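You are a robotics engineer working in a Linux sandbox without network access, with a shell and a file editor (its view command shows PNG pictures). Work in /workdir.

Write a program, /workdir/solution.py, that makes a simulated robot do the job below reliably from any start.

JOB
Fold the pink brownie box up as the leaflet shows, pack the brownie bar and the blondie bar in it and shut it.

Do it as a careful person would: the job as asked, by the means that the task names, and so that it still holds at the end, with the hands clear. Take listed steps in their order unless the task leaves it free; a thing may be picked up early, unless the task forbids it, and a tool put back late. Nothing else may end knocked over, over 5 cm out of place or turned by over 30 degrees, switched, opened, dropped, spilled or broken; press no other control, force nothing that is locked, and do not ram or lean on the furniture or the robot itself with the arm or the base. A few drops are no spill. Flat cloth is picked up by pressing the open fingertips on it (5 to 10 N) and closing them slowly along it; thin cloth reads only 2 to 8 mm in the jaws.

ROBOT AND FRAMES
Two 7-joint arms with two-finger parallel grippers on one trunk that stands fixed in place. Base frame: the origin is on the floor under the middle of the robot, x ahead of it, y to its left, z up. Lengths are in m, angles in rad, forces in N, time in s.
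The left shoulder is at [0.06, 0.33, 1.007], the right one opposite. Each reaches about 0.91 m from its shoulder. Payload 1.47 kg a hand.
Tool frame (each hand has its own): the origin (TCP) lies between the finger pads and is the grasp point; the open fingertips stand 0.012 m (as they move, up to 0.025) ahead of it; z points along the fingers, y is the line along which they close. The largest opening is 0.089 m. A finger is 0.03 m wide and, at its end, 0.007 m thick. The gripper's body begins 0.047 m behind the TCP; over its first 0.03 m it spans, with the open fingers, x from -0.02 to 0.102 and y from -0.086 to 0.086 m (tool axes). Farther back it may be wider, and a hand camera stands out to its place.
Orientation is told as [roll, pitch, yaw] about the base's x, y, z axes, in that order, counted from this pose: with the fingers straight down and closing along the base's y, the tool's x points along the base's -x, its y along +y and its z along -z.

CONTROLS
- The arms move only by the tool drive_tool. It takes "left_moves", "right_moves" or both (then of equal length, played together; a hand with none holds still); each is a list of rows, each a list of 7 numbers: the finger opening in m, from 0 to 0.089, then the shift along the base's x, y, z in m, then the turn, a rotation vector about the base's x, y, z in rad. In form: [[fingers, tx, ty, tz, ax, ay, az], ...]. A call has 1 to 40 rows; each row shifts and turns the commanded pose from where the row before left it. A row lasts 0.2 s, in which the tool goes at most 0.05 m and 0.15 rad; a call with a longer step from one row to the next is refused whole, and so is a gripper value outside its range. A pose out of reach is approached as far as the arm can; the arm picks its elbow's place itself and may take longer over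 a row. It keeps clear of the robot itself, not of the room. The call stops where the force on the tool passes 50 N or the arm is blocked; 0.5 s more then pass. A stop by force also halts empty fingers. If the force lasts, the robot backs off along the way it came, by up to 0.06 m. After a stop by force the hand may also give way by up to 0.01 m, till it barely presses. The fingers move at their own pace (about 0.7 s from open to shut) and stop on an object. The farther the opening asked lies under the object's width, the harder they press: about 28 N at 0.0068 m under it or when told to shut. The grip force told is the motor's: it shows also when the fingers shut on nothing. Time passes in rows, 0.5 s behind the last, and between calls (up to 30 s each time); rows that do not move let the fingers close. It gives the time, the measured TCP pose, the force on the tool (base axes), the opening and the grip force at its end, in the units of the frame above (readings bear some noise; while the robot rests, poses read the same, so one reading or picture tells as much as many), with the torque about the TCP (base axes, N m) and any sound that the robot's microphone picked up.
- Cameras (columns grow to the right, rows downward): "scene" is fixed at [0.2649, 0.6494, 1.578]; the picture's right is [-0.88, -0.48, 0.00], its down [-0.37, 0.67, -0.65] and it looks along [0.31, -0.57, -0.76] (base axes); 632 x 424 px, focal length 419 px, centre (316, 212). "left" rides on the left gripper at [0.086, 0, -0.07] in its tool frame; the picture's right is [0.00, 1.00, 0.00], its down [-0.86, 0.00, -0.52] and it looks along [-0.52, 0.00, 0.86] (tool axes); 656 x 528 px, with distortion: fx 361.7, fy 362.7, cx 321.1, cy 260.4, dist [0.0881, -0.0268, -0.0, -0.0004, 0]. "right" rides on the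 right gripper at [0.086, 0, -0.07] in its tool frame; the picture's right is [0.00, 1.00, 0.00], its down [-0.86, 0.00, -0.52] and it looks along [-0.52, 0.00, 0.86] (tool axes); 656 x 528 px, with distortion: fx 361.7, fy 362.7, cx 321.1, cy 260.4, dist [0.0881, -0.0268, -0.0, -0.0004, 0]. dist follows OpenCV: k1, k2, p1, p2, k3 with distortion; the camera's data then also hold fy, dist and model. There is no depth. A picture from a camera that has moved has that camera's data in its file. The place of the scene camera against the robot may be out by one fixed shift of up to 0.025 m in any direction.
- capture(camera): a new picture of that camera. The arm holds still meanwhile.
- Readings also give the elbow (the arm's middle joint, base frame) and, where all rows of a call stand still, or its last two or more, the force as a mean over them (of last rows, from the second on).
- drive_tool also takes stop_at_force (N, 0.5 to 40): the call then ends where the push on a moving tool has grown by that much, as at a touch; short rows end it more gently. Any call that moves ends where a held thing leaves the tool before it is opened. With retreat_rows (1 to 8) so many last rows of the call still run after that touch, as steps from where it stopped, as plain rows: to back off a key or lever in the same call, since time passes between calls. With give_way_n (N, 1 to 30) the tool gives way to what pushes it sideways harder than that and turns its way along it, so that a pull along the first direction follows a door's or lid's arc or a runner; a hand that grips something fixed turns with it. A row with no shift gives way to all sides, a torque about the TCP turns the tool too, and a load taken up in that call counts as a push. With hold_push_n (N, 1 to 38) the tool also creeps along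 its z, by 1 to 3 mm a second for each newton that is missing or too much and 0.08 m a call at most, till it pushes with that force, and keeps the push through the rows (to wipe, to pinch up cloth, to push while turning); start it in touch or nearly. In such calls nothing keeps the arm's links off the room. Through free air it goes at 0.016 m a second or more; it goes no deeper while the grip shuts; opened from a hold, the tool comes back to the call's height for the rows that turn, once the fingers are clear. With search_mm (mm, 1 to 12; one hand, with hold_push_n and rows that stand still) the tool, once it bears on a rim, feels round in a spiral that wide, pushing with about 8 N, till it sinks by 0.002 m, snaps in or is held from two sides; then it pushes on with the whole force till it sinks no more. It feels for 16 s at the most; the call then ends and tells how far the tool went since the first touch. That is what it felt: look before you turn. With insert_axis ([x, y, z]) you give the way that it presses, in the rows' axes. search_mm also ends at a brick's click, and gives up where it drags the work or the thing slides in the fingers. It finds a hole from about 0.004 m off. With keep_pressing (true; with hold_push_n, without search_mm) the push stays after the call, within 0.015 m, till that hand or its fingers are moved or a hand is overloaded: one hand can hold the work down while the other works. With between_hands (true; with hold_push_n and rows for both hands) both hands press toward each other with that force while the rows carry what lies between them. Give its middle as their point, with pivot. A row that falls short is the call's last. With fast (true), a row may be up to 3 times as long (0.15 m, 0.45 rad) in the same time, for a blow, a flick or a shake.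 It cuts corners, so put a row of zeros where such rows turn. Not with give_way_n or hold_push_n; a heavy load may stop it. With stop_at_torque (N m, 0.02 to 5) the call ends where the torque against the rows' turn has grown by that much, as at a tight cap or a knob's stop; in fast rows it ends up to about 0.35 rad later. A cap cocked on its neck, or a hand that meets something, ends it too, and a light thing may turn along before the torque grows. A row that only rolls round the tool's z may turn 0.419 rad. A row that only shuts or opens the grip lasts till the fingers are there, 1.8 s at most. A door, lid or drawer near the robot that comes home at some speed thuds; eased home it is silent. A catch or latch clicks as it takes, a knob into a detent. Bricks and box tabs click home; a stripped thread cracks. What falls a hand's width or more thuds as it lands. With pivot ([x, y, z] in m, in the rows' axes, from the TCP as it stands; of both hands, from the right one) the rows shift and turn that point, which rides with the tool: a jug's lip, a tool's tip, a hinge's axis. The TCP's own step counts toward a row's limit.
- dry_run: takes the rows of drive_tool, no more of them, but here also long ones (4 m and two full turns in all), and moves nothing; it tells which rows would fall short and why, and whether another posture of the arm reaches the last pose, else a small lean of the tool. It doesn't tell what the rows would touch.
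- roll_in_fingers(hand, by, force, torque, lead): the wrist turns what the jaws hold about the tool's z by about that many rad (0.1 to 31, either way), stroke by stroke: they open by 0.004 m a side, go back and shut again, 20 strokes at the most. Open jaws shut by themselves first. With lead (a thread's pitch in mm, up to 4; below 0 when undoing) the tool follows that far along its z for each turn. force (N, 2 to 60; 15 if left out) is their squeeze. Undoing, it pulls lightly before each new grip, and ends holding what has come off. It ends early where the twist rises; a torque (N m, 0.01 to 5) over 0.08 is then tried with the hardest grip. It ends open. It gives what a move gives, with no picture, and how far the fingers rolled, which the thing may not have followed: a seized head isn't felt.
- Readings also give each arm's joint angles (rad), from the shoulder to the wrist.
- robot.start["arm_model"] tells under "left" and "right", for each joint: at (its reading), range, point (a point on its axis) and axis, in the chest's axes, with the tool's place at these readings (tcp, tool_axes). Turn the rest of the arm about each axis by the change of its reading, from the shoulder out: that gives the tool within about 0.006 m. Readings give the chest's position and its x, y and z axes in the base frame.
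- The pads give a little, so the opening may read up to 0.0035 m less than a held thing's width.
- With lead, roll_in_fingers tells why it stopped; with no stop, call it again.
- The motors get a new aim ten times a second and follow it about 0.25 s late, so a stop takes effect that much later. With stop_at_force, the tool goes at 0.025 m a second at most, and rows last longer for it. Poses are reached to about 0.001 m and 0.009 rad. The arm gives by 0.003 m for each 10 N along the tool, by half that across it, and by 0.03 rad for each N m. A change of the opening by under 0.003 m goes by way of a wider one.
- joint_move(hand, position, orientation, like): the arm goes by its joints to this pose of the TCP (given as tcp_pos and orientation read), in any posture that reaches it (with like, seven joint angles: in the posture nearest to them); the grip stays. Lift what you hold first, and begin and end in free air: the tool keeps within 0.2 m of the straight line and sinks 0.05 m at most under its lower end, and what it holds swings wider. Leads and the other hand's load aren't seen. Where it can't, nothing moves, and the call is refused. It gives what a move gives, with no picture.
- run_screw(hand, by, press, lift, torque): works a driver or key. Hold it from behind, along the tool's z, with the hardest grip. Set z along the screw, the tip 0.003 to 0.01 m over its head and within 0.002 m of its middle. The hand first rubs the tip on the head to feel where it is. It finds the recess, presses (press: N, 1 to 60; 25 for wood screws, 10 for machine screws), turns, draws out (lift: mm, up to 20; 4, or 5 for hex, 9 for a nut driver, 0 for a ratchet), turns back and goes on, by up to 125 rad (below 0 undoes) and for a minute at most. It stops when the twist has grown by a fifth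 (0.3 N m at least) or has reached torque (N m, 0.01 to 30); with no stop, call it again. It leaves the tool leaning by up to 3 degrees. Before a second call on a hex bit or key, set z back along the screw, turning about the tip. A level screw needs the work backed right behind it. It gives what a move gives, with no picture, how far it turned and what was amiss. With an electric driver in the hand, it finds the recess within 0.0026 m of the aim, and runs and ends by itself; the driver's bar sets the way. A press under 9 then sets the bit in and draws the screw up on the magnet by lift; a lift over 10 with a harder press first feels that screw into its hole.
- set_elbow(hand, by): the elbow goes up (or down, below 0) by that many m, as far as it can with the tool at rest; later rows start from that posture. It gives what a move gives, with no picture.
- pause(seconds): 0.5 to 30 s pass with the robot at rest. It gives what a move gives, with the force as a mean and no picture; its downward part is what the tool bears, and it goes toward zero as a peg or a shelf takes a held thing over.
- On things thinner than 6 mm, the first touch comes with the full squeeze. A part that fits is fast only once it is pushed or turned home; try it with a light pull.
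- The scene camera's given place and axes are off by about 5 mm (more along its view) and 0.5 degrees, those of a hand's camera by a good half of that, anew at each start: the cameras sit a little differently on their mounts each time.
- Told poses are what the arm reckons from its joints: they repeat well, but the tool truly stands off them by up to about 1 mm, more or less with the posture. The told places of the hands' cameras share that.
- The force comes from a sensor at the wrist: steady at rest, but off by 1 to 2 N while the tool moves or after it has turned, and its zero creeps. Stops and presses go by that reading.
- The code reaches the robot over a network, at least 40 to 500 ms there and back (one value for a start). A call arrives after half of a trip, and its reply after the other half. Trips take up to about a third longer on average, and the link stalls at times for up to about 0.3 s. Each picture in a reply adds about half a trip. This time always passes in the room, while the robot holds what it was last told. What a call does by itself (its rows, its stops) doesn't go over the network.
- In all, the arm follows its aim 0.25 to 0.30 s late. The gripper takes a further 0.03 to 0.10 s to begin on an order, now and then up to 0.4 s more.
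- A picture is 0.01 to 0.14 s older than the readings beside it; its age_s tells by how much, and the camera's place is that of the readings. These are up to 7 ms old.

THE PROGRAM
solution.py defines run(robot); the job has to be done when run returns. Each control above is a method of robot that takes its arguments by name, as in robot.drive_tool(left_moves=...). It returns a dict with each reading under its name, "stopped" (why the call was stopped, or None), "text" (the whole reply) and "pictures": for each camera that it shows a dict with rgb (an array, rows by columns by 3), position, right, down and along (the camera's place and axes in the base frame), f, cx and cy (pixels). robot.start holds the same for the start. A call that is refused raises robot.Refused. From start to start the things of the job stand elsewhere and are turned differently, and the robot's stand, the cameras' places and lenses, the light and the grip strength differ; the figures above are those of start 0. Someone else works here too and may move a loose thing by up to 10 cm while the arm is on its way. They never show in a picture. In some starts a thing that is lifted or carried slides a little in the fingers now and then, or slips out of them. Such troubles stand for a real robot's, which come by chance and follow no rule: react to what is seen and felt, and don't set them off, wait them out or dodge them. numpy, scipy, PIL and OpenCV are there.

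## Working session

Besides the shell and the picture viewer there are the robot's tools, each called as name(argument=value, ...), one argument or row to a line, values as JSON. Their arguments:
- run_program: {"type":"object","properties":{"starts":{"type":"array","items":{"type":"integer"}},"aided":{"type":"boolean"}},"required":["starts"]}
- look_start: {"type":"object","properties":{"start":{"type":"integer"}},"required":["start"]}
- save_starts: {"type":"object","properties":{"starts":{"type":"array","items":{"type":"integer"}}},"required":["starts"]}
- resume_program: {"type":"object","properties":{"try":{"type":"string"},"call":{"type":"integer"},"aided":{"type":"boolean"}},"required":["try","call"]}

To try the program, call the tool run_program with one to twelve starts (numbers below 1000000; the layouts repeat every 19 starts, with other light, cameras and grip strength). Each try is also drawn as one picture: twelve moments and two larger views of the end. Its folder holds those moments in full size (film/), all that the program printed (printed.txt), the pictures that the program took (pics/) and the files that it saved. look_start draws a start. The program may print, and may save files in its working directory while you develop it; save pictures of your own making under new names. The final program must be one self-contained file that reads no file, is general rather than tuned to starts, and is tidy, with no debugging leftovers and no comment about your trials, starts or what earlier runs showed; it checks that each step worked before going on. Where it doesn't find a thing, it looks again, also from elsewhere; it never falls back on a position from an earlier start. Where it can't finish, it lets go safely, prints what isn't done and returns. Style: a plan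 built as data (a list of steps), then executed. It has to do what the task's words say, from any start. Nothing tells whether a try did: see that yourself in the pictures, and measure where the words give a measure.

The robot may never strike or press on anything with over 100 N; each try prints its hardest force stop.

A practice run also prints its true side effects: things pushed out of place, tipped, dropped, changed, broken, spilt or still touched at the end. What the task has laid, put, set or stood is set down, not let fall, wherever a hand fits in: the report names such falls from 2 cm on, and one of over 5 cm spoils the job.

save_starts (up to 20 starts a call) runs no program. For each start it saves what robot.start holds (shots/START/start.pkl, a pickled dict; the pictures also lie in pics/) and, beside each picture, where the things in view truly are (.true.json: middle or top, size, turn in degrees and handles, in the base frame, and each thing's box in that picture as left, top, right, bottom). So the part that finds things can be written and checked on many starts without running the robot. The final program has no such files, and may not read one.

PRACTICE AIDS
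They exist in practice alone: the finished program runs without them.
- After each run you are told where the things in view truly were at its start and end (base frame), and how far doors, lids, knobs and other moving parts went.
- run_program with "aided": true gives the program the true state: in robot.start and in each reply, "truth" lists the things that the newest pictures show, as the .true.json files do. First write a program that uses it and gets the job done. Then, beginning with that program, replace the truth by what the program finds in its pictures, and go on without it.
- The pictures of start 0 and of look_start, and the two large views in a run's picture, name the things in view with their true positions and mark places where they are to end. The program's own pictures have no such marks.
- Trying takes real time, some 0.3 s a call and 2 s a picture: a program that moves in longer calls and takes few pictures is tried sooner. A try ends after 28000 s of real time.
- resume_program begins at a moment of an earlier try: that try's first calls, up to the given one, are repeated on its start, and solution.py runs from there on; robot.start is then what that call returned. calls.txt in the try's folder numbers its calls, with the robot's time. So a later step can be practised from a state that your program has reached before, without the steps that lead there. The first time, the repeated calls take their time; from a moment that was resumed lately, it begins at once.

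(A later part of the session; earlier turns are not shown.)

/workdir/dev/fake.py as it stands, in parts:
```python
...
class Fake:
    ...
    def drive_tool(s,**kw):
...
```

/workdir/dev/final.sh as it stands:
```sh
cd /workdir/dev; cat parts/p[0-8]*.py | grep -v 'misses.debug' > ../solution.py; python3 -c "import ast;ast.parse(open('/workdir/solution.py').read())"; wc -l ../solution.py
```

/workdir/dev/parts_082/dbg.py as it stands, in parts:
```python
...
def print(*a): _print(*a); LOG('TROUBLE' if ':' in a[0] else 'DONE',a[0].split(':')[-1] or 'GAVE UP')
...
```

```bash
cd /workdir/dev; cp -r parts parts_091; sh final.sh | tail -2; sed -n '/pack the brownie/,/pack the blondie/p' ../runs/091_start138/log.txt | cut -c1-200; python3 - <<'E'
import glob,numpy as np
array=np.array; inf=np.inf
def Frame(**k): return k
for d in sorted(glob.glob('/workdir/runs/091_start*')):
    L=[eval(l) for l in open(d+'/joints.txt')]
    C={int(l.split()[0]):float(l.split()[1]) for l in open(d+'/calls.txt')}
    c=[l for l in L if l['tag']=='carry']; n=c[0]['call']
    print(d[-8:],*[f"{l['right_gripper_width']*1e3:.1f}/{l['right_gripper_force']:.1f}" for l in c],n,round(C[n-1]-C[n-2],1),round(C[n+2]-C[n],1)/2, sum(l['tag']=='drag' for l in L)//3)
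E
```

```text
1378 ../solution.py
STEP 15 pack the brownie bar
478 #201 pack l[-0.3 250.5 223.5]g60 F[2 1 -0] rF[-0 -0 21]
486 #203 close_in r[176.3 -221.9 80.5]g70 F[1 -1 -1]
  BAR brownie True [ 663.5 -127.6  799.9] 72 None
490 #206 descend r[176.3 -227.1 42.3]g70 F[0 -1 -1]
  BAR brownie True [ 663.5 -128.1  799.9] 73 None
493 #209 descend r[176.4 -227.1 18.8]g70 F[1 -2 -1]
498 #211 carry r[121.8 -144 38.8]g36 F[0 -2 -2]
  SEE at[490.9 102.1 783.9]-1.2 {}  [(211, 217), (202, 210)]
504 #214 carry r[28.5 0.5 37.7]g36 F[0 -1 -2]
  SEE at[490.7 100.4 783.9]-1.2 {}  [(185, 193), (185, 193)]
DONE The brownie has given way in the fingers and may be squashed.
507 #217 set_down r[27.9 0.7 22.3]g36 F[1 -2 -2]
509 #218 set_down r[28.5 1.6 9.8]g36 F[2 -1 2]
515 #220 packed r[-1.7 -39.5 129.5]g89 F[0 -1 -1]
  BAR brownie True [515.2 103.4 796.7] 89 None
STEP 16 pack the blondie bar
start120 38.1/5.3 38.1/5.7 43.7/12.2 43.7/12.2 227 2.3 0.25 2
start121 37.7/5.2 37.7/5.9 43.3/13.6 43.3/13.2 211 2.5 0.2 1
start122 37.5/5.8 37.5/5.9 43.2/14.3 43.2/13.7 204 2.4 0.15 1
start125 37.2/7.0 37.2/7.1 43.2/15.8 43.2/15.7 213 2.5 0.15 1
start137 36.3/5.2 36.3/5.2 43.2/17.5 43.2/17.3 229 3.0 0.55 3
start138 35.6/1.9 35.6/1.9 42.4/15.7 42.4/15.5 211 2.9 0.55 1
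start142 37.2/6.6 37.2/6.6 43.2/16.1 43.2/16.6 211 2.6 0.3 1
start145 36.8/5.7 36.8/5.8 43.2/16.0 43.2/15.8 212 2.5 0.25 1
start146 37.2/7.6 37.2/7.6 42.8/15.5 42.8/15.3 212 2.6 0.35 1
start147 37.2/6.9 37.2/6.9 43.2/16.2 43.2/15.9 239 2.6 0.3 4
_start96 37.6/5.9 37.6/5.9 43.1/14.1 43.1/14.2 214 2.5 0.2 1
_start98 37.3/6.8 37.3/7.1 43.2/16.5 43.2/15.7 222 2.5 0.15 2
```

```bash
cd /workdir; cat > dev/gb.py <<'E'
import numpy as np
def run(robot):
    def raw(g,n,dz=0): return robot.drive_tool(right_moves=[[round(float(g),1)/1e3,0,0,dz/1e3/n,0,0,0]]*n)
    def px():
        g=np.asarray(robot.capture(camera='right')['pictures']['right']['rgb'],float)[215:265,200:450,2]; w=[]
        for row in g:
            hi=np.median(np.r_[row[:12],row[-12:]]); lo=np.percentile(row,20); d=np.clip((hi-row)/(hi-lo),0,1); i=np.nonzero(d>.5)[0]
            a,b=i[0],i[-1]; w.append(d[a-3:a+3].sum()+d[b-2:b+4].sum()+b-a-5)
        return np.median(w)
    p0=np.array(raw(54,3)['right_tcp_pos']); unit=46/px(); W=46; r=robot.start
    def home(g,d):
        v=(p0-r['right_tcp_pos']-(0,0,d/1e3))/4
        return robot.drive_tool(right_moves=[[round(float(g),1)/1e3,*map(float,v),0,0,0]]*4)
    for d,depths in TRIALS:
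        r=home(W+4,d); rs=[raw(W-x,3) for x in depths]; r=rs[-1]; r=home(W-depths[-1],0); rs.append(r)
        r=raw(W+6,6); w=px()*unit
        print(d,round(W,1),*[f"{r['right_gripper_width']*1e3-W:.1f}/{r['right_gripper_force']:.0f}/{r['right_wrist_force'][2]:.0f}{'S' if r['stopped'] else ''}" for r in rs],round(w-W,1)); W=w
E
(echo "TRIALS=[(18,(3,6.1,9.2))]*14+[(18,(9,))]*12"; cat dev/gb.py) > solution.py
```

```text
(no output)
```

resume_program(
  try="082_start99",
  call=209,
)

```text
start 99: the program ran to its end; ended at 659 s after 160 calls; force stops 3, the hardest at 51 N; side effects: bake brownie broken; picture: runs/092_start99/film.png
truly, at the start (base frame, m): pink brownie box middle [0.489, 0.17, 0.785], turned 35.0 degrees; brownie bar middle [0.477, -0.096, 0.8], turned -85.0 degrees; pink brownie box inside top [0.488, 0.171, 0.787], turned 35.0 degrees; blondie bar middle [0.567, -0.088, 0.8], turned -85.0 degrees; pink brownie box back wall middle [0.429, 0.256, 0.785], turned to -0.0 degrees (shut 90.0, open 0.0); pink brownie box left side middle [0.407, 0.112, 0.785], turned to 0.0 degrees (shut 90.0, open 0.0); pink brownie box left back ear middle [0.346, 0.198, 0.785], turned to 0.0 degrees (shut 90.0, open 0.0); pink brownie box right side middle [0.572, 0.227, 0.785], turned to -0.0 degrees (shut 90.0, open 0.0); pink brownie box right back ear middle [0.511, 0.313, 0.785], turned to 0.0 degrees (shut 90.0, open 0.0); pink brownie box front wall middle [0.55, 0.083, 0.785], turned to -0.0 degrees (shut 90.0, open 0.0); pink brownie box lid middle [0.371, 0.339, 0.785], turned to -0.0 degrees (shut 90.0, open 0.0); pink brownie box left front ear middle [0.468, 0.024, 0.785], turned to -0.0 degrees (shut 90.0,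 open 0.0); serving slab middle [0.522, -0.092, 0.787], turned -85.0 degrees; pink brownie box left lid wing middle [0.295, 0.289, 0.785], turned to 0.0 degrees (shut 90.0, open 0.0); pink brownie box wall top middle [0.565, 0.06, 0.785], turned to -0.0 degrees (shut 90.0, open 0.0); pink brownie box right lid wing middle [0.443, 0.393, 0.785], turned to 0.0 degrees (shut 90.0, open 0.0)
truly, at the end (base frame, m): pink brownie box middle [0.493, 0.102, 0.785], turned -2.0 degrees; brownie bar middle [0.48, -0.104, 0.8], turned -85.0 degrees; pink brownie box inside top [0.493, 0.103, 0.787], turned -2.0 degrees; blondie bar middle [0.605, -0.085, 0.8], turned -86.0 degrees; serving slab middle [0.562, -0.089, 0.787], turned -86.0 degrees; pink brownie box lid flap middle [0.5, 0.309, 0.942], turned to 89.7 degrees (shut 90.0, open 0.0); pink brownie box front wall middle [0.49, 0.02, 0.809], turned to 89.4 degrees (shut 90.0, open 0.0); pink brownie box wall top middle [0.49, 0.023, 0.833], turned to 88.4 degrees (shut 90.0, open 0.0); pink brownie box inner wall middle [0.49, 0.027, 0.81], turned to 90.7 degrees (shut 90.0, open 0.0); pink brownie box left front ear middle [0.442, 0.025, 0.81], turned to 89.6 degrees (shut 90.0, open 0.0); pink brownie box right front ear middle [0.538, 0.022, 0.81], turned to 89.6 degrees (shut 90.0, open 0.0); pink brownie box lid middle [0.498, 0.272, 0.873], turned to 6.1 degrees (shut 90.0, open 0.0); pink brownie box right lid wing middle [0.584, 0.262, 0.884], turned to 42.1 degrees (shut 90.0, open 0.0); pink brownie box left lid wing middle [0.414, 0.266, 0.885], turned to 49.9 degrees (shut 90.0, open 0.0); pink brownie box left side middle [0.416, 0.104, 0.809], turned to 89.1 degrees (shut 90.0, open 0.0); pink brownie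 box right side middle [0.57, 0.099, 0.809], turned to 89.1 degrees (shut 90.0, open 0.0)
truly, parts that move: pink brownie box back wall turns from 90 (shut) to 0 (open) degrees: -0 at the start, -0 to -0 on the way, -0 at the end; pink brownie box left side turns from 90 (shut) to 0 (open) degrees: 0 at the start, 0 to 89.1 on the way, 89.1 at the end; pink brownie box left back ear turns from 90 (shut) to 0 (open) degrees: 0 at the start, 0 to 0 on the way, 0 at the end; pink brownie box right side turns from 90 (shut) to 0 (open) degrees: -0 at the start, -0 to 89.1 on the way, 89.1 at the end; pink brownie box right back ear turns from 90 (shut) to 0 (open) degrees: 0 at the start, 0 to 0 on the way, 0 at the end; pink brownie box front wall turns from 90 (shut) to 0 (open) degrees: -0 at the start, -0 to 89.4 on the way, 89.4 at the end; pink brownie box lid turns from 90 (shut) to 0 (open) degrees: -0 at the start, -0 to 6.1 on the way, 6.1 at the end; pink brownie box left front ear turns from 90 (shut) to 0 (open) degrees: -0 at the start, -0 to 89.6 on the way, 89.6 at the end
18 46 -3.5/4/15 -4.8/4/15 -9.3/4/16 -10.0/1/3 -2.8
18 43.2 -1.6/9/25 -4.9/4/23 -7.9/6/24 -5.2/0/9 -3.1
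18 40.0 -4.0/0/0S -7.2/4/-0S -8.3/4/-0 -8.3/4/-2 -3.0
18 37.1 -3.1/0/-1S -7.0/6/0 -7.0/7/1 -7.6/7/-2 0.2
18 37.3 -2.9/2/-0S -3.6/0/-1S -8.5/3/-1S -8.5/2/-2 -5.2
18 32.1 -1.3/7/19 -4.6/5/20 -6.5/13/19 -6.9/10/6 1.9
18 34.0 -2.0/7/27 -4.8/6/28 -6.8/11/29 -7.2/10/18 -0.1
18 33.9 -3.1/2/1S -9.1/0/3 -8.0/4/1 -8.0/4/-2 -3.1
18 30.8 -2.7/2/0S -4.3/6/0S -6.9/9/-1 -6.9/9/-2 -0.2
18 30.6 -3.4/3/2 -5.0/6/2 -6.7/10/2 -6.7/9/-2 -0.2
18 30.4 1.3/2/15 -4.8/6/18 -6.5/13/19 -6.8/11/5 0.3
18 30.7 -1.2/10/28 -4.2/6/29 -6.2/12/30 -6.8/12/18 -0.1
18 30.6 -0.5/12/35 -4.1/7/37 -6.1/16/38 -6.7/10/22 -0.2
18 30.5 -3.0/5/3S -5.3/5/1 -6.9/12/2 -6.6/9/-2 -0.3
18 30.1 -6.5/12/2 -6.5/11/-2 -0.4
18 29.7 -5.8/14/20 -6.5/12/6 -0.3
18 29.5 -5.9/14/29 -5.9/14/18 0.0
18 29.5 -5.9/12/2 -5.9/12/-2 -0.5
18 29.0 -5.4/14/20 -5.8/14/6 0.2
18 29.2 -5.3/15/27 -6.0/14/16 0.2
18 29.4 -5.5/18/36 -6.2/14/22 0.2
18 29.6 -5.7/12/5S -6.4/12/-2 -1.0
18 28.6 -5.4/15/3 -5.7/14/-2 -0.3
18 28.2 -5.3/17/23 -5.9/16/10 0.2
18 28.4 -5.2/15/30 -5.5/14/18 -0.4
18 28.0 5.7/24/33 -5.7/15/20 -0.2
```

```bash
cd /workdir/dev && cat final.sh && diff -r parts parts_091 && echo same && sh final.sh && wc -l ../solution.py && python3 -c "import ast;ast.parse(open('/workdir/solution.py').read())" && grep -n -i "debug\|dbg\|open(\|imwrite\|truth\|trial" ../solution.py
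```

```text
cd /workdir/dev; cat parts/p[0-8]*.py | grep -v 'misses.debug' > ../solution.py; python3 -c "import ast;ast.parse(open('/workdir/solution.py').read())"; wc -l ../solution.py
same
1378 ../solution.py
1378 ../solution.py
543:    before, trials = box.state, [(0, box.state)]
553:                trials.append((4 * met - 3 * due, box.state))
554:    box.state = max(trials, key=lambda trial: trial[0])[1]
555:    return len(trials) > 1
574:    before, trials = box.state, []
584:            trials.append((2 * met - due - 8 * (rank > 0), met > max(45, 0.65 * due), box.state))
585:    _, fits, state = max(trials, key=lambda trial: trial[0])
```

```bash
cd /workdir && cp solution.py dev/solution_093.py
```

```text
(no output)
```

run_program(
  starts=[127,128,129,130,131,132,133,134,135,136,139,140],
)

```text
start 127: the program ran to its end; ended at 625 s after 289 calls; force stops 0; side effects: none; picture: runs/093_start127/film.png
truly, at the start (base frame, m): pink brownie box middle [0.618, 0.133, 0.785], turned -11.0 degrees; brownie bar middle [0.768, -0.073, 0.8], turned 156.0 degrees; pink brownie box inside top [0.619, 0.135, 0.787], turned -11.0 degrees; blondie bar middle [0.73, -0.155, 0.8], turned 156.0 degrees; pink brownie box left side middle [0.52, 0.153, 0.785], turned to -0.0 degrees (shut 90.0, open 0.0); pink brownie box left back ear middle [0.54, 0.256, 0.785], turned to 0.0 degrees (shut 90.0, open 0.0); pink brownie box left front ear middle [0.499, 0.047, 0.785], turned to -0.0 degrees (shut 90.0, open 0.0); pink brownie box left lid wing middle [0.57, 0.356, 0.785], turned to 0.0 degrees (shut 90.0, open 0.0); pink brownie box back wall middle [0.639, 0.237, 0.785], turned to -0.0 degrees (shut 90.0, open 0.0); pink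 brownie box front wall middle [0.598, 0.029, 0.785], turned to -0.0 degrees (shut 90.0, open 0.0); pink brownie box lid middle [0.658, 0.336, 0.785], turned to 0.0 degrees (shut 90.0, open 0.0); pink brownie box wall top middle [0.593, 0.003, 0.785], turned to -0.0 degrees (shut 90.0, open 0.0); pink brownie box inner wall middle [0.587, -0.024, 0.785], turned to 0.0 degrees (shut 90.0, open 0.0); pink brownie box right side middle [0.717, 0.114, 0.785], turned to -0.0 degrees (shut 90.0, open 0.0); pink brownie box right back ear middle [0.737, 0.217, 0.785], turned to 0.0 degrees (shut 90.0, open 0.0); pink brownie box lid flap middle [0.677, 0.43, 0.785], turned to 0.0 degrees (shut 90.0, open 0.0)
truly, at the end (base frame, m): pink brownie box middle [0.543, 0.096, 0.785], turned -2.0 degrees; pink brownie box inside top [0.543, 0.098, 0.787], turned -2.0 degrees; pink brownie box wall top middle [0.54, 0.018, 0.833], turned to 91.9 degrees (shut 90.0, open 0.0); pink brownie box front wall middle [0.54, 0.015, 0.809], turned to 89.4 degrees (shut 90.0, open 0.0); pink brownie box left front ear middle [0.492, 0.02, 0.809], turned to 89.6 degrees (shut 90.0, open 0.0); pink brownie box inner wall middle [0.54, 0.022, 0.809], turned to 87.3 degrees (shut 90.0, open 0.0); pink brownie box lid flap middle [0.54, 0.026, 0.81], turned to 91.6 degrees (shut 90.0, open 0.0); pink brownie box lid middle [0.543, 0.101, 0.831], turned to 90.8 degrees (shut 90.0, open 0.0); pink brownie box left lid wing middle [0.47, 0.101, 0.813], turned to 87.7 degrees (shut 90.0, open 0.0); pink brownie box left side middle [0.466, 0.099, 0.809], turned to 89.5 degrees (shut 90.0, open 0.0); pink brownie box right lid wing middle [0.616, 0.095, 0.813], turned to 87.7 degrees (shut 90.0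, open 0.0); pink brownie box right side middle [0.62, 0.093, 0.809], turned to 89.4 degrees (shut 90.0, open 0.0); pink brownie box back wall middle [0.546, 0.178, 0.809], turned to 90.5 degrees (shut 90.0, open 0.0); serving slab middle [0.749, -0.114, 0.787], turned 156.0 degrees
truly, parts that move: pink brownie box left side turns from 90 (shut) to 0 (open) degrees: -0 at the start, -0 to 134.4 on the way, 89.5 at the end; pink brownie box left back ear turns from 90 (shut) to 0 (open) degrees: 0 at the start, -0.4 to 158.9 on the way, 91 at the end; pink brownie box left front ear turns from 90 (shut) to 0 (open) degrees: -0 at the start, -0.4 to 157.8 on the way, 89.6 at the end; pink brownie box left lid wing turns from 90 (shut) to 0 (open) degrees: 0 at the start, 0 to 106.1 on the way, 87.7 at the end; pink brownie box back wall turns from 90 (shut) to 0 (open) degrees: -0 at the start, -0.1 to 90.6 on the way, 90.5 at the end; pink brownie box front wall turns from 90 (shut) to 0 (open) degrees: -0 at the start, -0 to 90.6 on the way, 89.4 at the end; pink brownie box lid turns from 90 (shut) to 0 (open) degrees: 0 at the start, -0.9 to 90.8 on the way, 90.8 at the end; pink brownie box wall top turns from 90 (shut) to 0 (open) degrees: -0 at the start, -0 to 98.2 on the way, 91.9 at the end
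The box is folded, packed and shut.

start 128: the program ran to its end; ended at 682 s after 432 calls; force stops 1, the hardest at 50 N; side effects: none; picture: runs/093_start128/film.png
truly, at the start (base frame, m): pink brownie box middle [0.543, 0.181, 0.785], turned 39.0 degrees; brownie bar middle [0.497, -0.11, 0.8], turned -81.0 degrees; pink brownie box inside top [0.542, 0.182, 0.787], turned 39.0 degrees; blondie bar middle [0.586, -0.095, 0.8], turned -81.0 degrees; pink brownie box left back ear middle [0.399, 0.199, 0.785], turned to 0.0 degrees (shut 90.0, open 0.0); pink brownie box left lid wing middle [0.341, 0.286, 0.785], turned to 0.0 degrees (shut 90.0, open 0.0); pink brownie box back wall middle [0.477, 0.263, 0.785], turned to -0.0 degrees (shut 90.0, open 0.0); pink brownie box lid middle [0.413, 0.341, 0.785], turned to -0.0 degrees (shut 90.0, open 0.0); serving slab middle [0.541, -0.102, 0.787], turned -81.0 degrees; pink brownie box left side middle [0.465, 0.117, 0.785], turned to 0.0 degrees (shut 90.0, open 0.0); pink brownie box left front ear middle [0.533, 0.034, 0.785], turned to -0.0 degrees (shut 90.0, open 0.0); pink brownie box lid flap middle [0.353, 0.415, 0.785], turned to 0.0 degrees (shut 90.0, open 0.0); pink brownie box right back ear middle [0.555, 0.326, 0.785], turned to 0.0 degrees (shut 90.0, open 0.0); pink brownie box right lid wing middle [0.481, 0.4, 0.785], turned to 0.0 degrees (shut 90.0, open 0.0); pink brownie box right side middle [0.621, 0.245, 0.785], turned to -0.0 degrees (shut 90.0, open 0.0); pink brownie box front wall middle [0.61, 0.099, 0.785], turned to -0.0 degrees (shut 90.0, open 0.0)
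truly, at the end (base frame, m): pink brownie box middle [0.495, 0.097, 0.785], turned -3.0 degrees; pink brownie box inside top [0.495, 0.099, 0.787], turned -3.0 degrees; pink brownie box wall top middle [0.491, 0.019, 0.833], turned to 86.7 degrees (shut 90.0, open 0.0); pink brownie box front wall middle [0.491, 0.015, 0.809], turned to 89.4 degrees (shut 90.0, open 0.0); pink brownie box inner wall middle [0.491, 0.022, 0.81], turned to 92.4 degrees (shut 90.0, open 0.0); pink brownie box left front ear middle [0.443, 0.021, 0.809], turned to 89.6 degrees (shut 90.0, open 0.0); pink brownie box lid flap middle [0.491, 0.026, 0.811], turned to 90.7 degrees (shut 90.0, open 0.0); pink brownie box lid middle [0.495, 0.101, 0.832], turned to 90.6 degrees (shut 90.0, open 0.0); serving slab middle [0.541, -0.102, 0.787], turned -81.0 degrees; pink brownie box left lid wing middle [0.422, 0.103, 0.813], turned to 87.7 degrees (shut 90.0, open 0.0); pink brownie box left side middle [0.418, 0.101, 0.809], turned to 89.3 degrees (shut 90.0, open 0.0); pink brownie box right lid wing middle [0.568, 0.095, 0.813], turned to 87.7 degrees (shut 90.0, open 0.0); pink brownie box right side middle [0.572, 0.093, 0.809], turned to 89.3 degrees (shut 90.0, open 0.0); pink brownie box back wall middle [0.499, 0.178, 0.809], turned to 90.5 degrees (shut 90.0, open 0.0); leaflet middle [0.894, 0.092, 0.916], turned -108.0 degrees
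truly, parts that move: pink brownie box left back ear turns from 90 (shut) to 0 (open) degrees: 0 at the start, -0.3 to 159.4 on the way, 90.8 at the end; pink brownie box left lid wing turns from 90 (shut) to 0 (open) degrees: 0 at the start, 0 to 105.7 on the way, 87.7 at the end; pink brownie box back wall turns from 90 (shut) to 0 (open) degrees: -0 at the start, -0.1 to 90.6 on the way, 90.5 at the end; pink brownie box lid turns from 90 (shut) to 0 (open) degrees: -0 at the start, -0.9 to 90.6 on the way, 90.6 at the end; pink brownie box left side turns from 90 (shut) to 0 (open) degrees: 0 at the start, 0 to 134.3 on the way, 89.3 at the end; pink brownie box left front ear turns from 90 (shut) to 0 (open) degrees: -0 at the start, -0.3 to 156.3 on the way, 89.6 at the end; pink brownie box lid flap turns from 90 (shut) to 0 (open) degrees: 0 at the start, 0 to 155.5 on the way, 90.7 at the end; pink brownie box right back ear turns from 90 (shut) to 0 (open) degrees: 0 at the start, -0.1 to 163.9 on the way, 93.2 at the end
slide the blank to where both hands reach it: the box does not slide into place
fold the near side up: stopped in row 8 (right hand): the force on the tool passed its limit at 50 N (the readings are from after the stop); the commanded pose is now the measured one
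The box is folded, packed and shut.

start 129: the program ran to its end; ended at 533 s after 282 calls; force stops 0; side effects: none; picture: runs/093_start129/film.png
truly, at the start (base frame, m): pink brownie box middle [0.448, 0.229, 0.785], turned -36.0 degrees; brownie bar middle [0.442, -0.091, 0.8], turned -97.0 degrees; pink brownie box inside top [0.449, 0.23, 0.787], turned -36.0 degrees; blondie bar middle [0.532, -0.102, 0.8], turned -97.0 degrees; pink brownie box left side middle [0.366, 0.288, 0.785], turned to -0.0 degrees (shut 90.0, open 0.0); pink brownie box left front ear middle [0.304, 0.201, 0.785], turned to -0.0 degrees (shut 90.0, open 0.0); pink brownie box front wall middle [0.386, 0.143, 0.785], turned to -0.0 degrees (shut 90.0, open 0.0); pink brownie box wall top middle [0.37, 0.121, 0.785], turned to -0.0 degrees (shut 90.0, open 0.0); pink brownie box left back ear middle [0.428, 0.373, 0.785], turned to 0.0 degrees (shut 90.0, open 0.0); pink brownie box back wall middle [0.51, 0.315, 0.785], turned to -0.0 degrees (shut 90.0, open 0.0); serving slab middle [0.487, -0.096, 0.787], turned -97.0 degrees; pink brownie box inner wall middle [0.354, 0.099, 0.785], turned to 0.0 degrees (shut 90.0, open 0.0); pink brownie box right side middle [0.53, 0.17, 0.785], turned to -0.0 degrees (shut 90.0, open 0.0); pink brownie box right front ear middle [0.466, 0.083, 0.785], turned to -0.0 degrees (shut 90.0, open 0.0); pink brownie box right back ear middle [0.591, 0.255, 0.785], turned to 0.0 degrees (shut 90.0, open 0.0); pink brownie box left lid wing middle [0.497, 0.452, 0.785], turned to 0.0 degrees (shut 90.0, open 0.0)
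truly, at the end (base frame, m): pink brownie box middle [0.495, 0.089, 0.785], turned -4.0 degrees; pink brownie box inside top [0.495, 0.091, 0.787], turned -4.0 degrees; pink brownie box wall top middle [0.489, 0.011, 0.833], turned to 88.4 degrees (shut 90.0, open 0.0); pink brownie box front wall middle [0.489, 0.007, 0.809], turned to 89.4 degrees (shut 90.0, open 0.0); pink brownie box lid flap middle [0.49, 0.018, 0.812], turned to 90.2 degrees (shut 90.0, open 0.0); pink brownie box left front ear middle [0.442, 0.014, 0.809], turned to 89.6 degrees (shut 90.0, open 0.0); pink brownie box inner wall middle [0.49, 0.014, 0.81], turned to 90.7 degrees (shut 90.0, open 0.0); pink brownie box lid middle [0.496, 0.093, 0.832], turned to 90.2 degrees (shut 90.0, open 0.0); serving slab middle [0.487, -0.096, 0.787], turned -97.0 degrees; pink brownie box left lid wing middle [0.423, 0.096, 0.814], turned to 87.7 degrees (shut 90.0, open 0.0); pink brownie box left side middle [0.419, 0.095, 0.809], turned to 89.2 degrees (shut 90.0, open 0.0); pink brownie box right lid wing middle [0.568, 0.085, 0.814], turned to 87.7 degrees (shut 90.0, open 0.0); pink brownie box right side middle [0.572, 0.083, 0.809], turned to 89.2 degrees (shut 90.0, open 0.0); pink brownie box back wall middle [0.501, 0.17, 0.809], turned to 90.5 degrees (shut 90.0, open 0.0); leaflet middle [0.796, 0.17, 0.916], turned -106.0 degrees
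truly, parts that move: pink brownie box left side turns from 90 (shut) to 0 (open) degrees: -0 at the start, -0 to 131.9 on the way, 89.2 at the end; pink brownie box left front ear turns from 90 (shut) to 0 (open) degrees: -0 at the start, -0 to 163.2 on the way, 89.6 at the end; pink brownie box front wall turns from 90 (shut) to 0 (open) degrees: -0 at the start, -0 to 90.6 on the way, 89.4 at the end; pink brownie box wall top turns from 90 (shut) to 0 (open) degrees: -0 at the start, -0 to 98.4 on the way, 88.4 at the end; pink brownie box left back ear turns from 90 (shut) to 0 (open) degrees: 0 at the start, 0 to 162.1 on the way, 92.3 at the end; pink brownie box back wall turns from 90 (shut) to 0 (open) degrees: -0 at the start, -0.1 to 90.6 on the way, 90.5 at the end; pink brownie box inner wall turns from 90 (shut) to 0 (open) degrees: 0 at the start, 0 to 111.1 on the way, 90.7 at the end; pink brownie box right side turns from 90 (shut) to 0 (open) degrees: -0 at the start, -0 to 135.7 on the way, 89.2 at the end
The box is folded, packed and shut.

start 130: the program ran to its end; ended at 605 s after 270 calls; force stops 0; side effects: none; picture: runs/093_start130/film.png
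truly, at the start (base frame, m): pink brownie box middle [0.573, 0.157, 0.785], turned -19.0 degrees; brownie bar middle [0.472, -0.169, 0.8], turned -88.0 degrees; pink brownie box inside top [0.574, 0.159, 0.787], turned -19.0 degrees; blondie bar middle [0.562, -0.166, 0.8], turned -88.0 degrees; pink brownie box left side middle [0.478, 0.191, 0.785], turned to -0.0 degrees (shut 90.0, open 0.0); pink brownie box left front ear middle [0.443, 0.089, 0.785], turned to -0.0 degrees (shut 90.0, open 0.0); pink brownie box left back ear middle [0.513, 0.29, 0.785], turned to 0.0 degrees (shut 90.0, open 0.0); pink brownie box front wall middle [0.538, 0.058, 0.785], turned to -0.0 degrees (shut 90.0, open 0.0); pink brownie box back wall middle [0.608, 0.257, 0.785], turned to -0.0 degrees (shut 90.0, open 0.0); pink brownie box wall top middle [0.529, 0.032, 0.785], turned to -0.0 degrees (shut 90.0, open 0.0); serving slab middle [0.517, -0.167, 0.787], turned -88.0 degrees; pink brownie box left lid wing middle [0.557, 0.385, 0.785], turned to 0.0 degrees (shut 90.0, open 0.0); pink brownie box inner wall middle [0.52, 0.006, 0.785], turned to 0.0 degrees (shut 90.0, open 0.0); pink brownie box lid middle [0.642, 0.352, 0.785], turned to 0.0 degrees (shut 90.0, open 0.0); pink brownie box right side middle [0.668, 0.124, 0.785], turned to -0.0 degrees (shut 90.0, open 0.0); pink brownie box right front ear middle [0.632, 0.023, 0.785], turned to -0.0 degrees (shut 90.0, open 0.0)
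truly, at the end (base frame, m): pink brownie box middle [0.5, 0.097, 0.785], turned -1.0 degrees; pink brownie box inside top [0.5, 0.099, 0.787], turned -1.0 degrees; pink brownie box wall top middle [0.498, 0.019, 0.833], turned to 88.9 degrees (shut 90.0, open 0.0); pink brownie box front wall middle [0.498, 0.015, 0.809], turned to 89.4 degrees (shut 90.0, open 0.0); pink brownie box lid flap middle [0.498, 0.026, 0.811], turned to 90.2 degrees (shut 90.0, open 0.0); pink brownie box left front ear middle [0.451, 0.019, 0.809], turned to 89.6 degrees (shut 90.0, open 0.0); pink brownie box inner wall middle [0.498, 0.022, 0.809], turned to 90.3 degrees (shut 90.0, open 0.0); pink brownie box lid middle [0.5, 0.102, 0.832], turned to 90.5 degrees (shut 90.0, open 0.0); pink brownie box left lid wing middle [0.427, 0.1, 0.813], turned to 87.7 degrees (shut 90.0, open 0.0); pink brownie box left side middle [0.423, 0.098, 0.809], turned to 89.3 degrees (shut 90.0, open 0.0); pink brownie box right lid wing middle [0.572, 0.098, 0.813], turned to 87.7 degrees (shut 90.0, open 0.0); pink brownie box right side middle [0.576, 0.096, 0.809], turned to 89.3 degrees (shut 90.0, open 0.0); serving slab middle [0.517, -0.167, 0.787], turned -88.0 degrees; pink brownie box back wall middle [0.501, 0.178, 0.809], turned to 90.6 degrees (shut 90.0, open 0.0); leaflet middle [0.817, 0.109, 0.916], turned -98.0 degrees
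truly, parts that move: pink brownie box left side turns from 90 (shut) to 0 (open) degrees: -0 at the start, -0 to 133.3 on the way, 89.3 at the end; pink brownie box left front ear turns from 90 (shut) to 0 (open) degrees: -0 at the start, -0.1 to 158.7 on the way, 89.6 at the end; pink brownie box left back ear turns from 90 (shut) to 0 (open) degrees: 0 at the start, 0 to 159 on the way, 91.1 at the end; pink brownie box front wall turns from 90 (shut) to 0 (open) degrees: -0 at the start, -0 to 90.6 on the way, 89.4 at the end; pink brownie box back wall turns from 90 (shut) to 0 (open) degrees: -0 at the start, -0.1 to 90.6 on the way, 90.6 at the end; pink brownie box wall top turns from 90 (shut) to 0 (open) degrees: -0 at the start, -0 to 97.5 on the way, 88.9 at the end; pink brownie box left lid wing turns from 90 (shut) to 0 (open) degrees: 0 at the start, 0 to 106.4 on the way, 87.7 at the end; pink brownie box inner wall turns from 90 (shut) to 0 (open) degrees: 0 at the start, 0 to 109.5 on the way, 90.3 at the end
The box is folded, packed and shut.

start 131: the program ran to its end; ended at 500 s after 279 calls; force stops 0; side effects: none; picture: runs/093_start131/film.png
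truly, at the start (base frame, m): pink brownie box middle [0.543, 0.204, 0.785], turned -24.0 degrees; brownie bar middle [0.728, -0.108, 0.8], turned 84.0 degrees; pink brownie box inside top [0.543, 0.206, 0.787], turned -24.0 degrees; blondie bar middle [0.638, -0.098, 0.8], turned 84.0 degrees; pink brownie box left front ear middle [0.408, 0.147, 0.785], turned to -0.0 degrees (shut 90.0, open 0.0); pink brownie box left side middle [0.451, 0.245, 0.785], turned to -0.0 degrees (shut 90.0, open 0.0); pink brownie box front wall middle [0.5, 0.108, 0.785], turned to -0.0 degrees (shut 90.0, open 0.0); pink brownie box wall top middle [0.489, 0.083, 0.785], turned to -0.0 degrees (shut 90.0, open 0.0); pink brownie box inner wall middle [0.478, 0.058, 0.785], turned to 0.0 degrees (shut 90.0, open 0.0); pink brownie box left back ear middle [0.493, 0.341, 0.785], turned to 0.0 degrees (shut 90.0, open 0.0); pink brownie box back wall middle [0.585, 0.301, 0.785], turned to -0.0 degrees (shut 90.0, open 0.0); pink brownie box right front ear middle [0.592, 0.066, 0.785], turned to -0.0 degrees (shut 90.0, open 0.0); pink brownie box right side middle [0.635, 0.164, 0.785], turned to -0.0 degrees (shut 90.0, open 0.0); pink brownie box right back ear middle [0.677, 0.26, 0.785], turned to 0.0 degrees (shut 90.0, open 0.0); pink brownie box left lid wing middle [0.544, 0.433, 0.785], turned to 0.0 degrees (shut 90.0, open 0.0); pink brownie box lid middle [0.626, 0.393, 0.785], turned to 0.0 degrees (shut 90.0, open 0.0)
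truly, at the end (base frame, m): pink brownie box middle [0.497, 0.097, 0.785], turned -2.0 degrees; pink brownie box inside top [0.497, 0.099, 0.787], turned -2.0 degrees; pink brownie box wall top middle [0.494, 0.019, 0.833], turned to 92.0 degrees (shut 90.0, open 0.0); pink brownie box front wall middle [0.494, 0.015, 0.809], turned to 89.4 degrees (shut 90.0, open 0.0); pink brownie box left front ear middle [0.447, 0.021, 0.809], turned to 89.6 degrees (shut 90.0, open 0.0); pink brownie box inner wall middle [0.494, 0.022, 0.809], turned to 87.1 degrees (shut 90.0, open 0.0); pink brownie box lid flap middle [0.495, 0.026, 0.81], turned to 89.8 degrees (shut 90.0, open 0.0); pink brownie box lid middle [0.497, 0.102, 0.831], turned to 90.9 degrees (shut 90.0, open 0.0); pink brownie box left lid wing middle [0.425, 0.102, 0.813], turned to 87.7 degrees (shut 90.0, open 0.0); pink brownie box left side middle [0.42, 0.1, 0.809], turned to 89.5 degrees (shut 90.0, open 0.0); pink brownie box right lid wing middle [0.57, 0.096, 0.813], turned to 87.8 degrees (shut 90.0, open 0.0); pink brownie box right side middle [0.574, 0.094, 0.809], turned to 89.8 degrees (shut 90.0, open 0.0); pink brownie box back wall middle [0.5, 0.178, 0.809], turned to 90.5 degrees (shut 90.0, open 0.0); serving slab middle [0.683, -0.103, 0.787], turned 84.0 degrees
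truly, parts that move: pink brownie box left front ear turns from 90 (shut) to 0 (open) degrees: -0 at the start, -0 to 161.6 on the way, 89.6 at the end; pink brownie box left side turns from 90 (shut) to 0 (open) degrees: -0 at the start, -0 to 132.7 on the way, 89.5 at the end; pink brownie box front wall turns from 90 (shut) to 0 (open) degrees: -0 at the start, -0 to 90.6 on the way, 89.4 at the end; pink brownie box wall top turns from 90 (shut) to 0 (open) degrees: -0 at the start, -0 to 98.2 on the way, 92 at the end; pink brownie box inner wall turns from 90 (shut) to 0 (open) degrees: 0 at the start, 0 to 110.1 on the way, 87.1 at the end; pink brownie box left back ear turns from 90 (shut) to 0 (open) degrees: 0 at the start, 0 to 159.6 on the way, 90.8 at the end; pink brownie box back wall turns from 90 (shut) to 0 (open) degrees: -0 at the start, -0.1 to 90.5 on the way, 90.5 at the end; pink brownie box right front ear turns from 90 (shut) to 0 (open) degrees: -0 at the start, -1.7 to 160.1 on the way, 89.6 at the end
The box is folded, packed and shut.

start 132: the program ran to its end; ended at 515 s after 288 calls; force stops 0; side effects: none; picture: runs/093_start132/film.png
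truly, at the start (base frame, m): pink brownie box middle [0.546, 0.149, 0.785], turned -28.0 degrees; brownie bar middle [0.582, -0.11, 0.8], turned -81.0 degrees; pink brownie box inside top [0.547, 0.151, 0.787], turned -28.0 degrees; blondie bar middle [0.671, -0.097, 0.8], turned -81.0 degrees; pink brownie box left side middle [0.457, 0.196, 0.785], turned to -0.0 degrees (shut 90.0, open 0.0); pink brownie box left back ear middle [0.507, 0.289, 0.785], turned to 0.0 degrees (shut 90.0, open 0.0); pink brownie box left front ear middle [0.407, 0.101, 0.785], turned to -0.0 degrees (shut 90.0, open 0.0); pink brownie box back wall middle [0.596, 0.243, 0.785], turned to -0.0 degrees (shut 90.0, open 0.0); pink brownie box front wall middle [0.497, 0.056, 0.785], turned to -0.0 degrees (shut 90.0, open 0.0); pink brownie box wall top middle [0.484, 0.032, 0.785], turned to -0.0 degrees (shut 90.0, open 0.0); pink brownie box inner wall middle [0.471, 0.008, 0.785], turned to 0.0 degrees (shut 90.0, open 0.0); pink brownie box left lid wing middle [0.564, 0.377, 0.785], turned to 0.0 degrees (shut 90.0, open 0.0); pink brownie box lid middle [0.643, 0.332, 0.785], turned to 0.0 degrees (shut 90.0, open 0.0); pink brownie box right side middle [0.635, 0.102, 0.785], turned to -0.0 degrees (shut 90.0, open 0.0); pink brownie box right back ear middle [0.684, 0.195, 0.785], turned to 0.0 degrees (shut 90.0, open 0.0); pink brownie box right front ear middle [0.585, 0.007, 0.785], turned to -0.0 degrees (shut 90.0, open 0.0)
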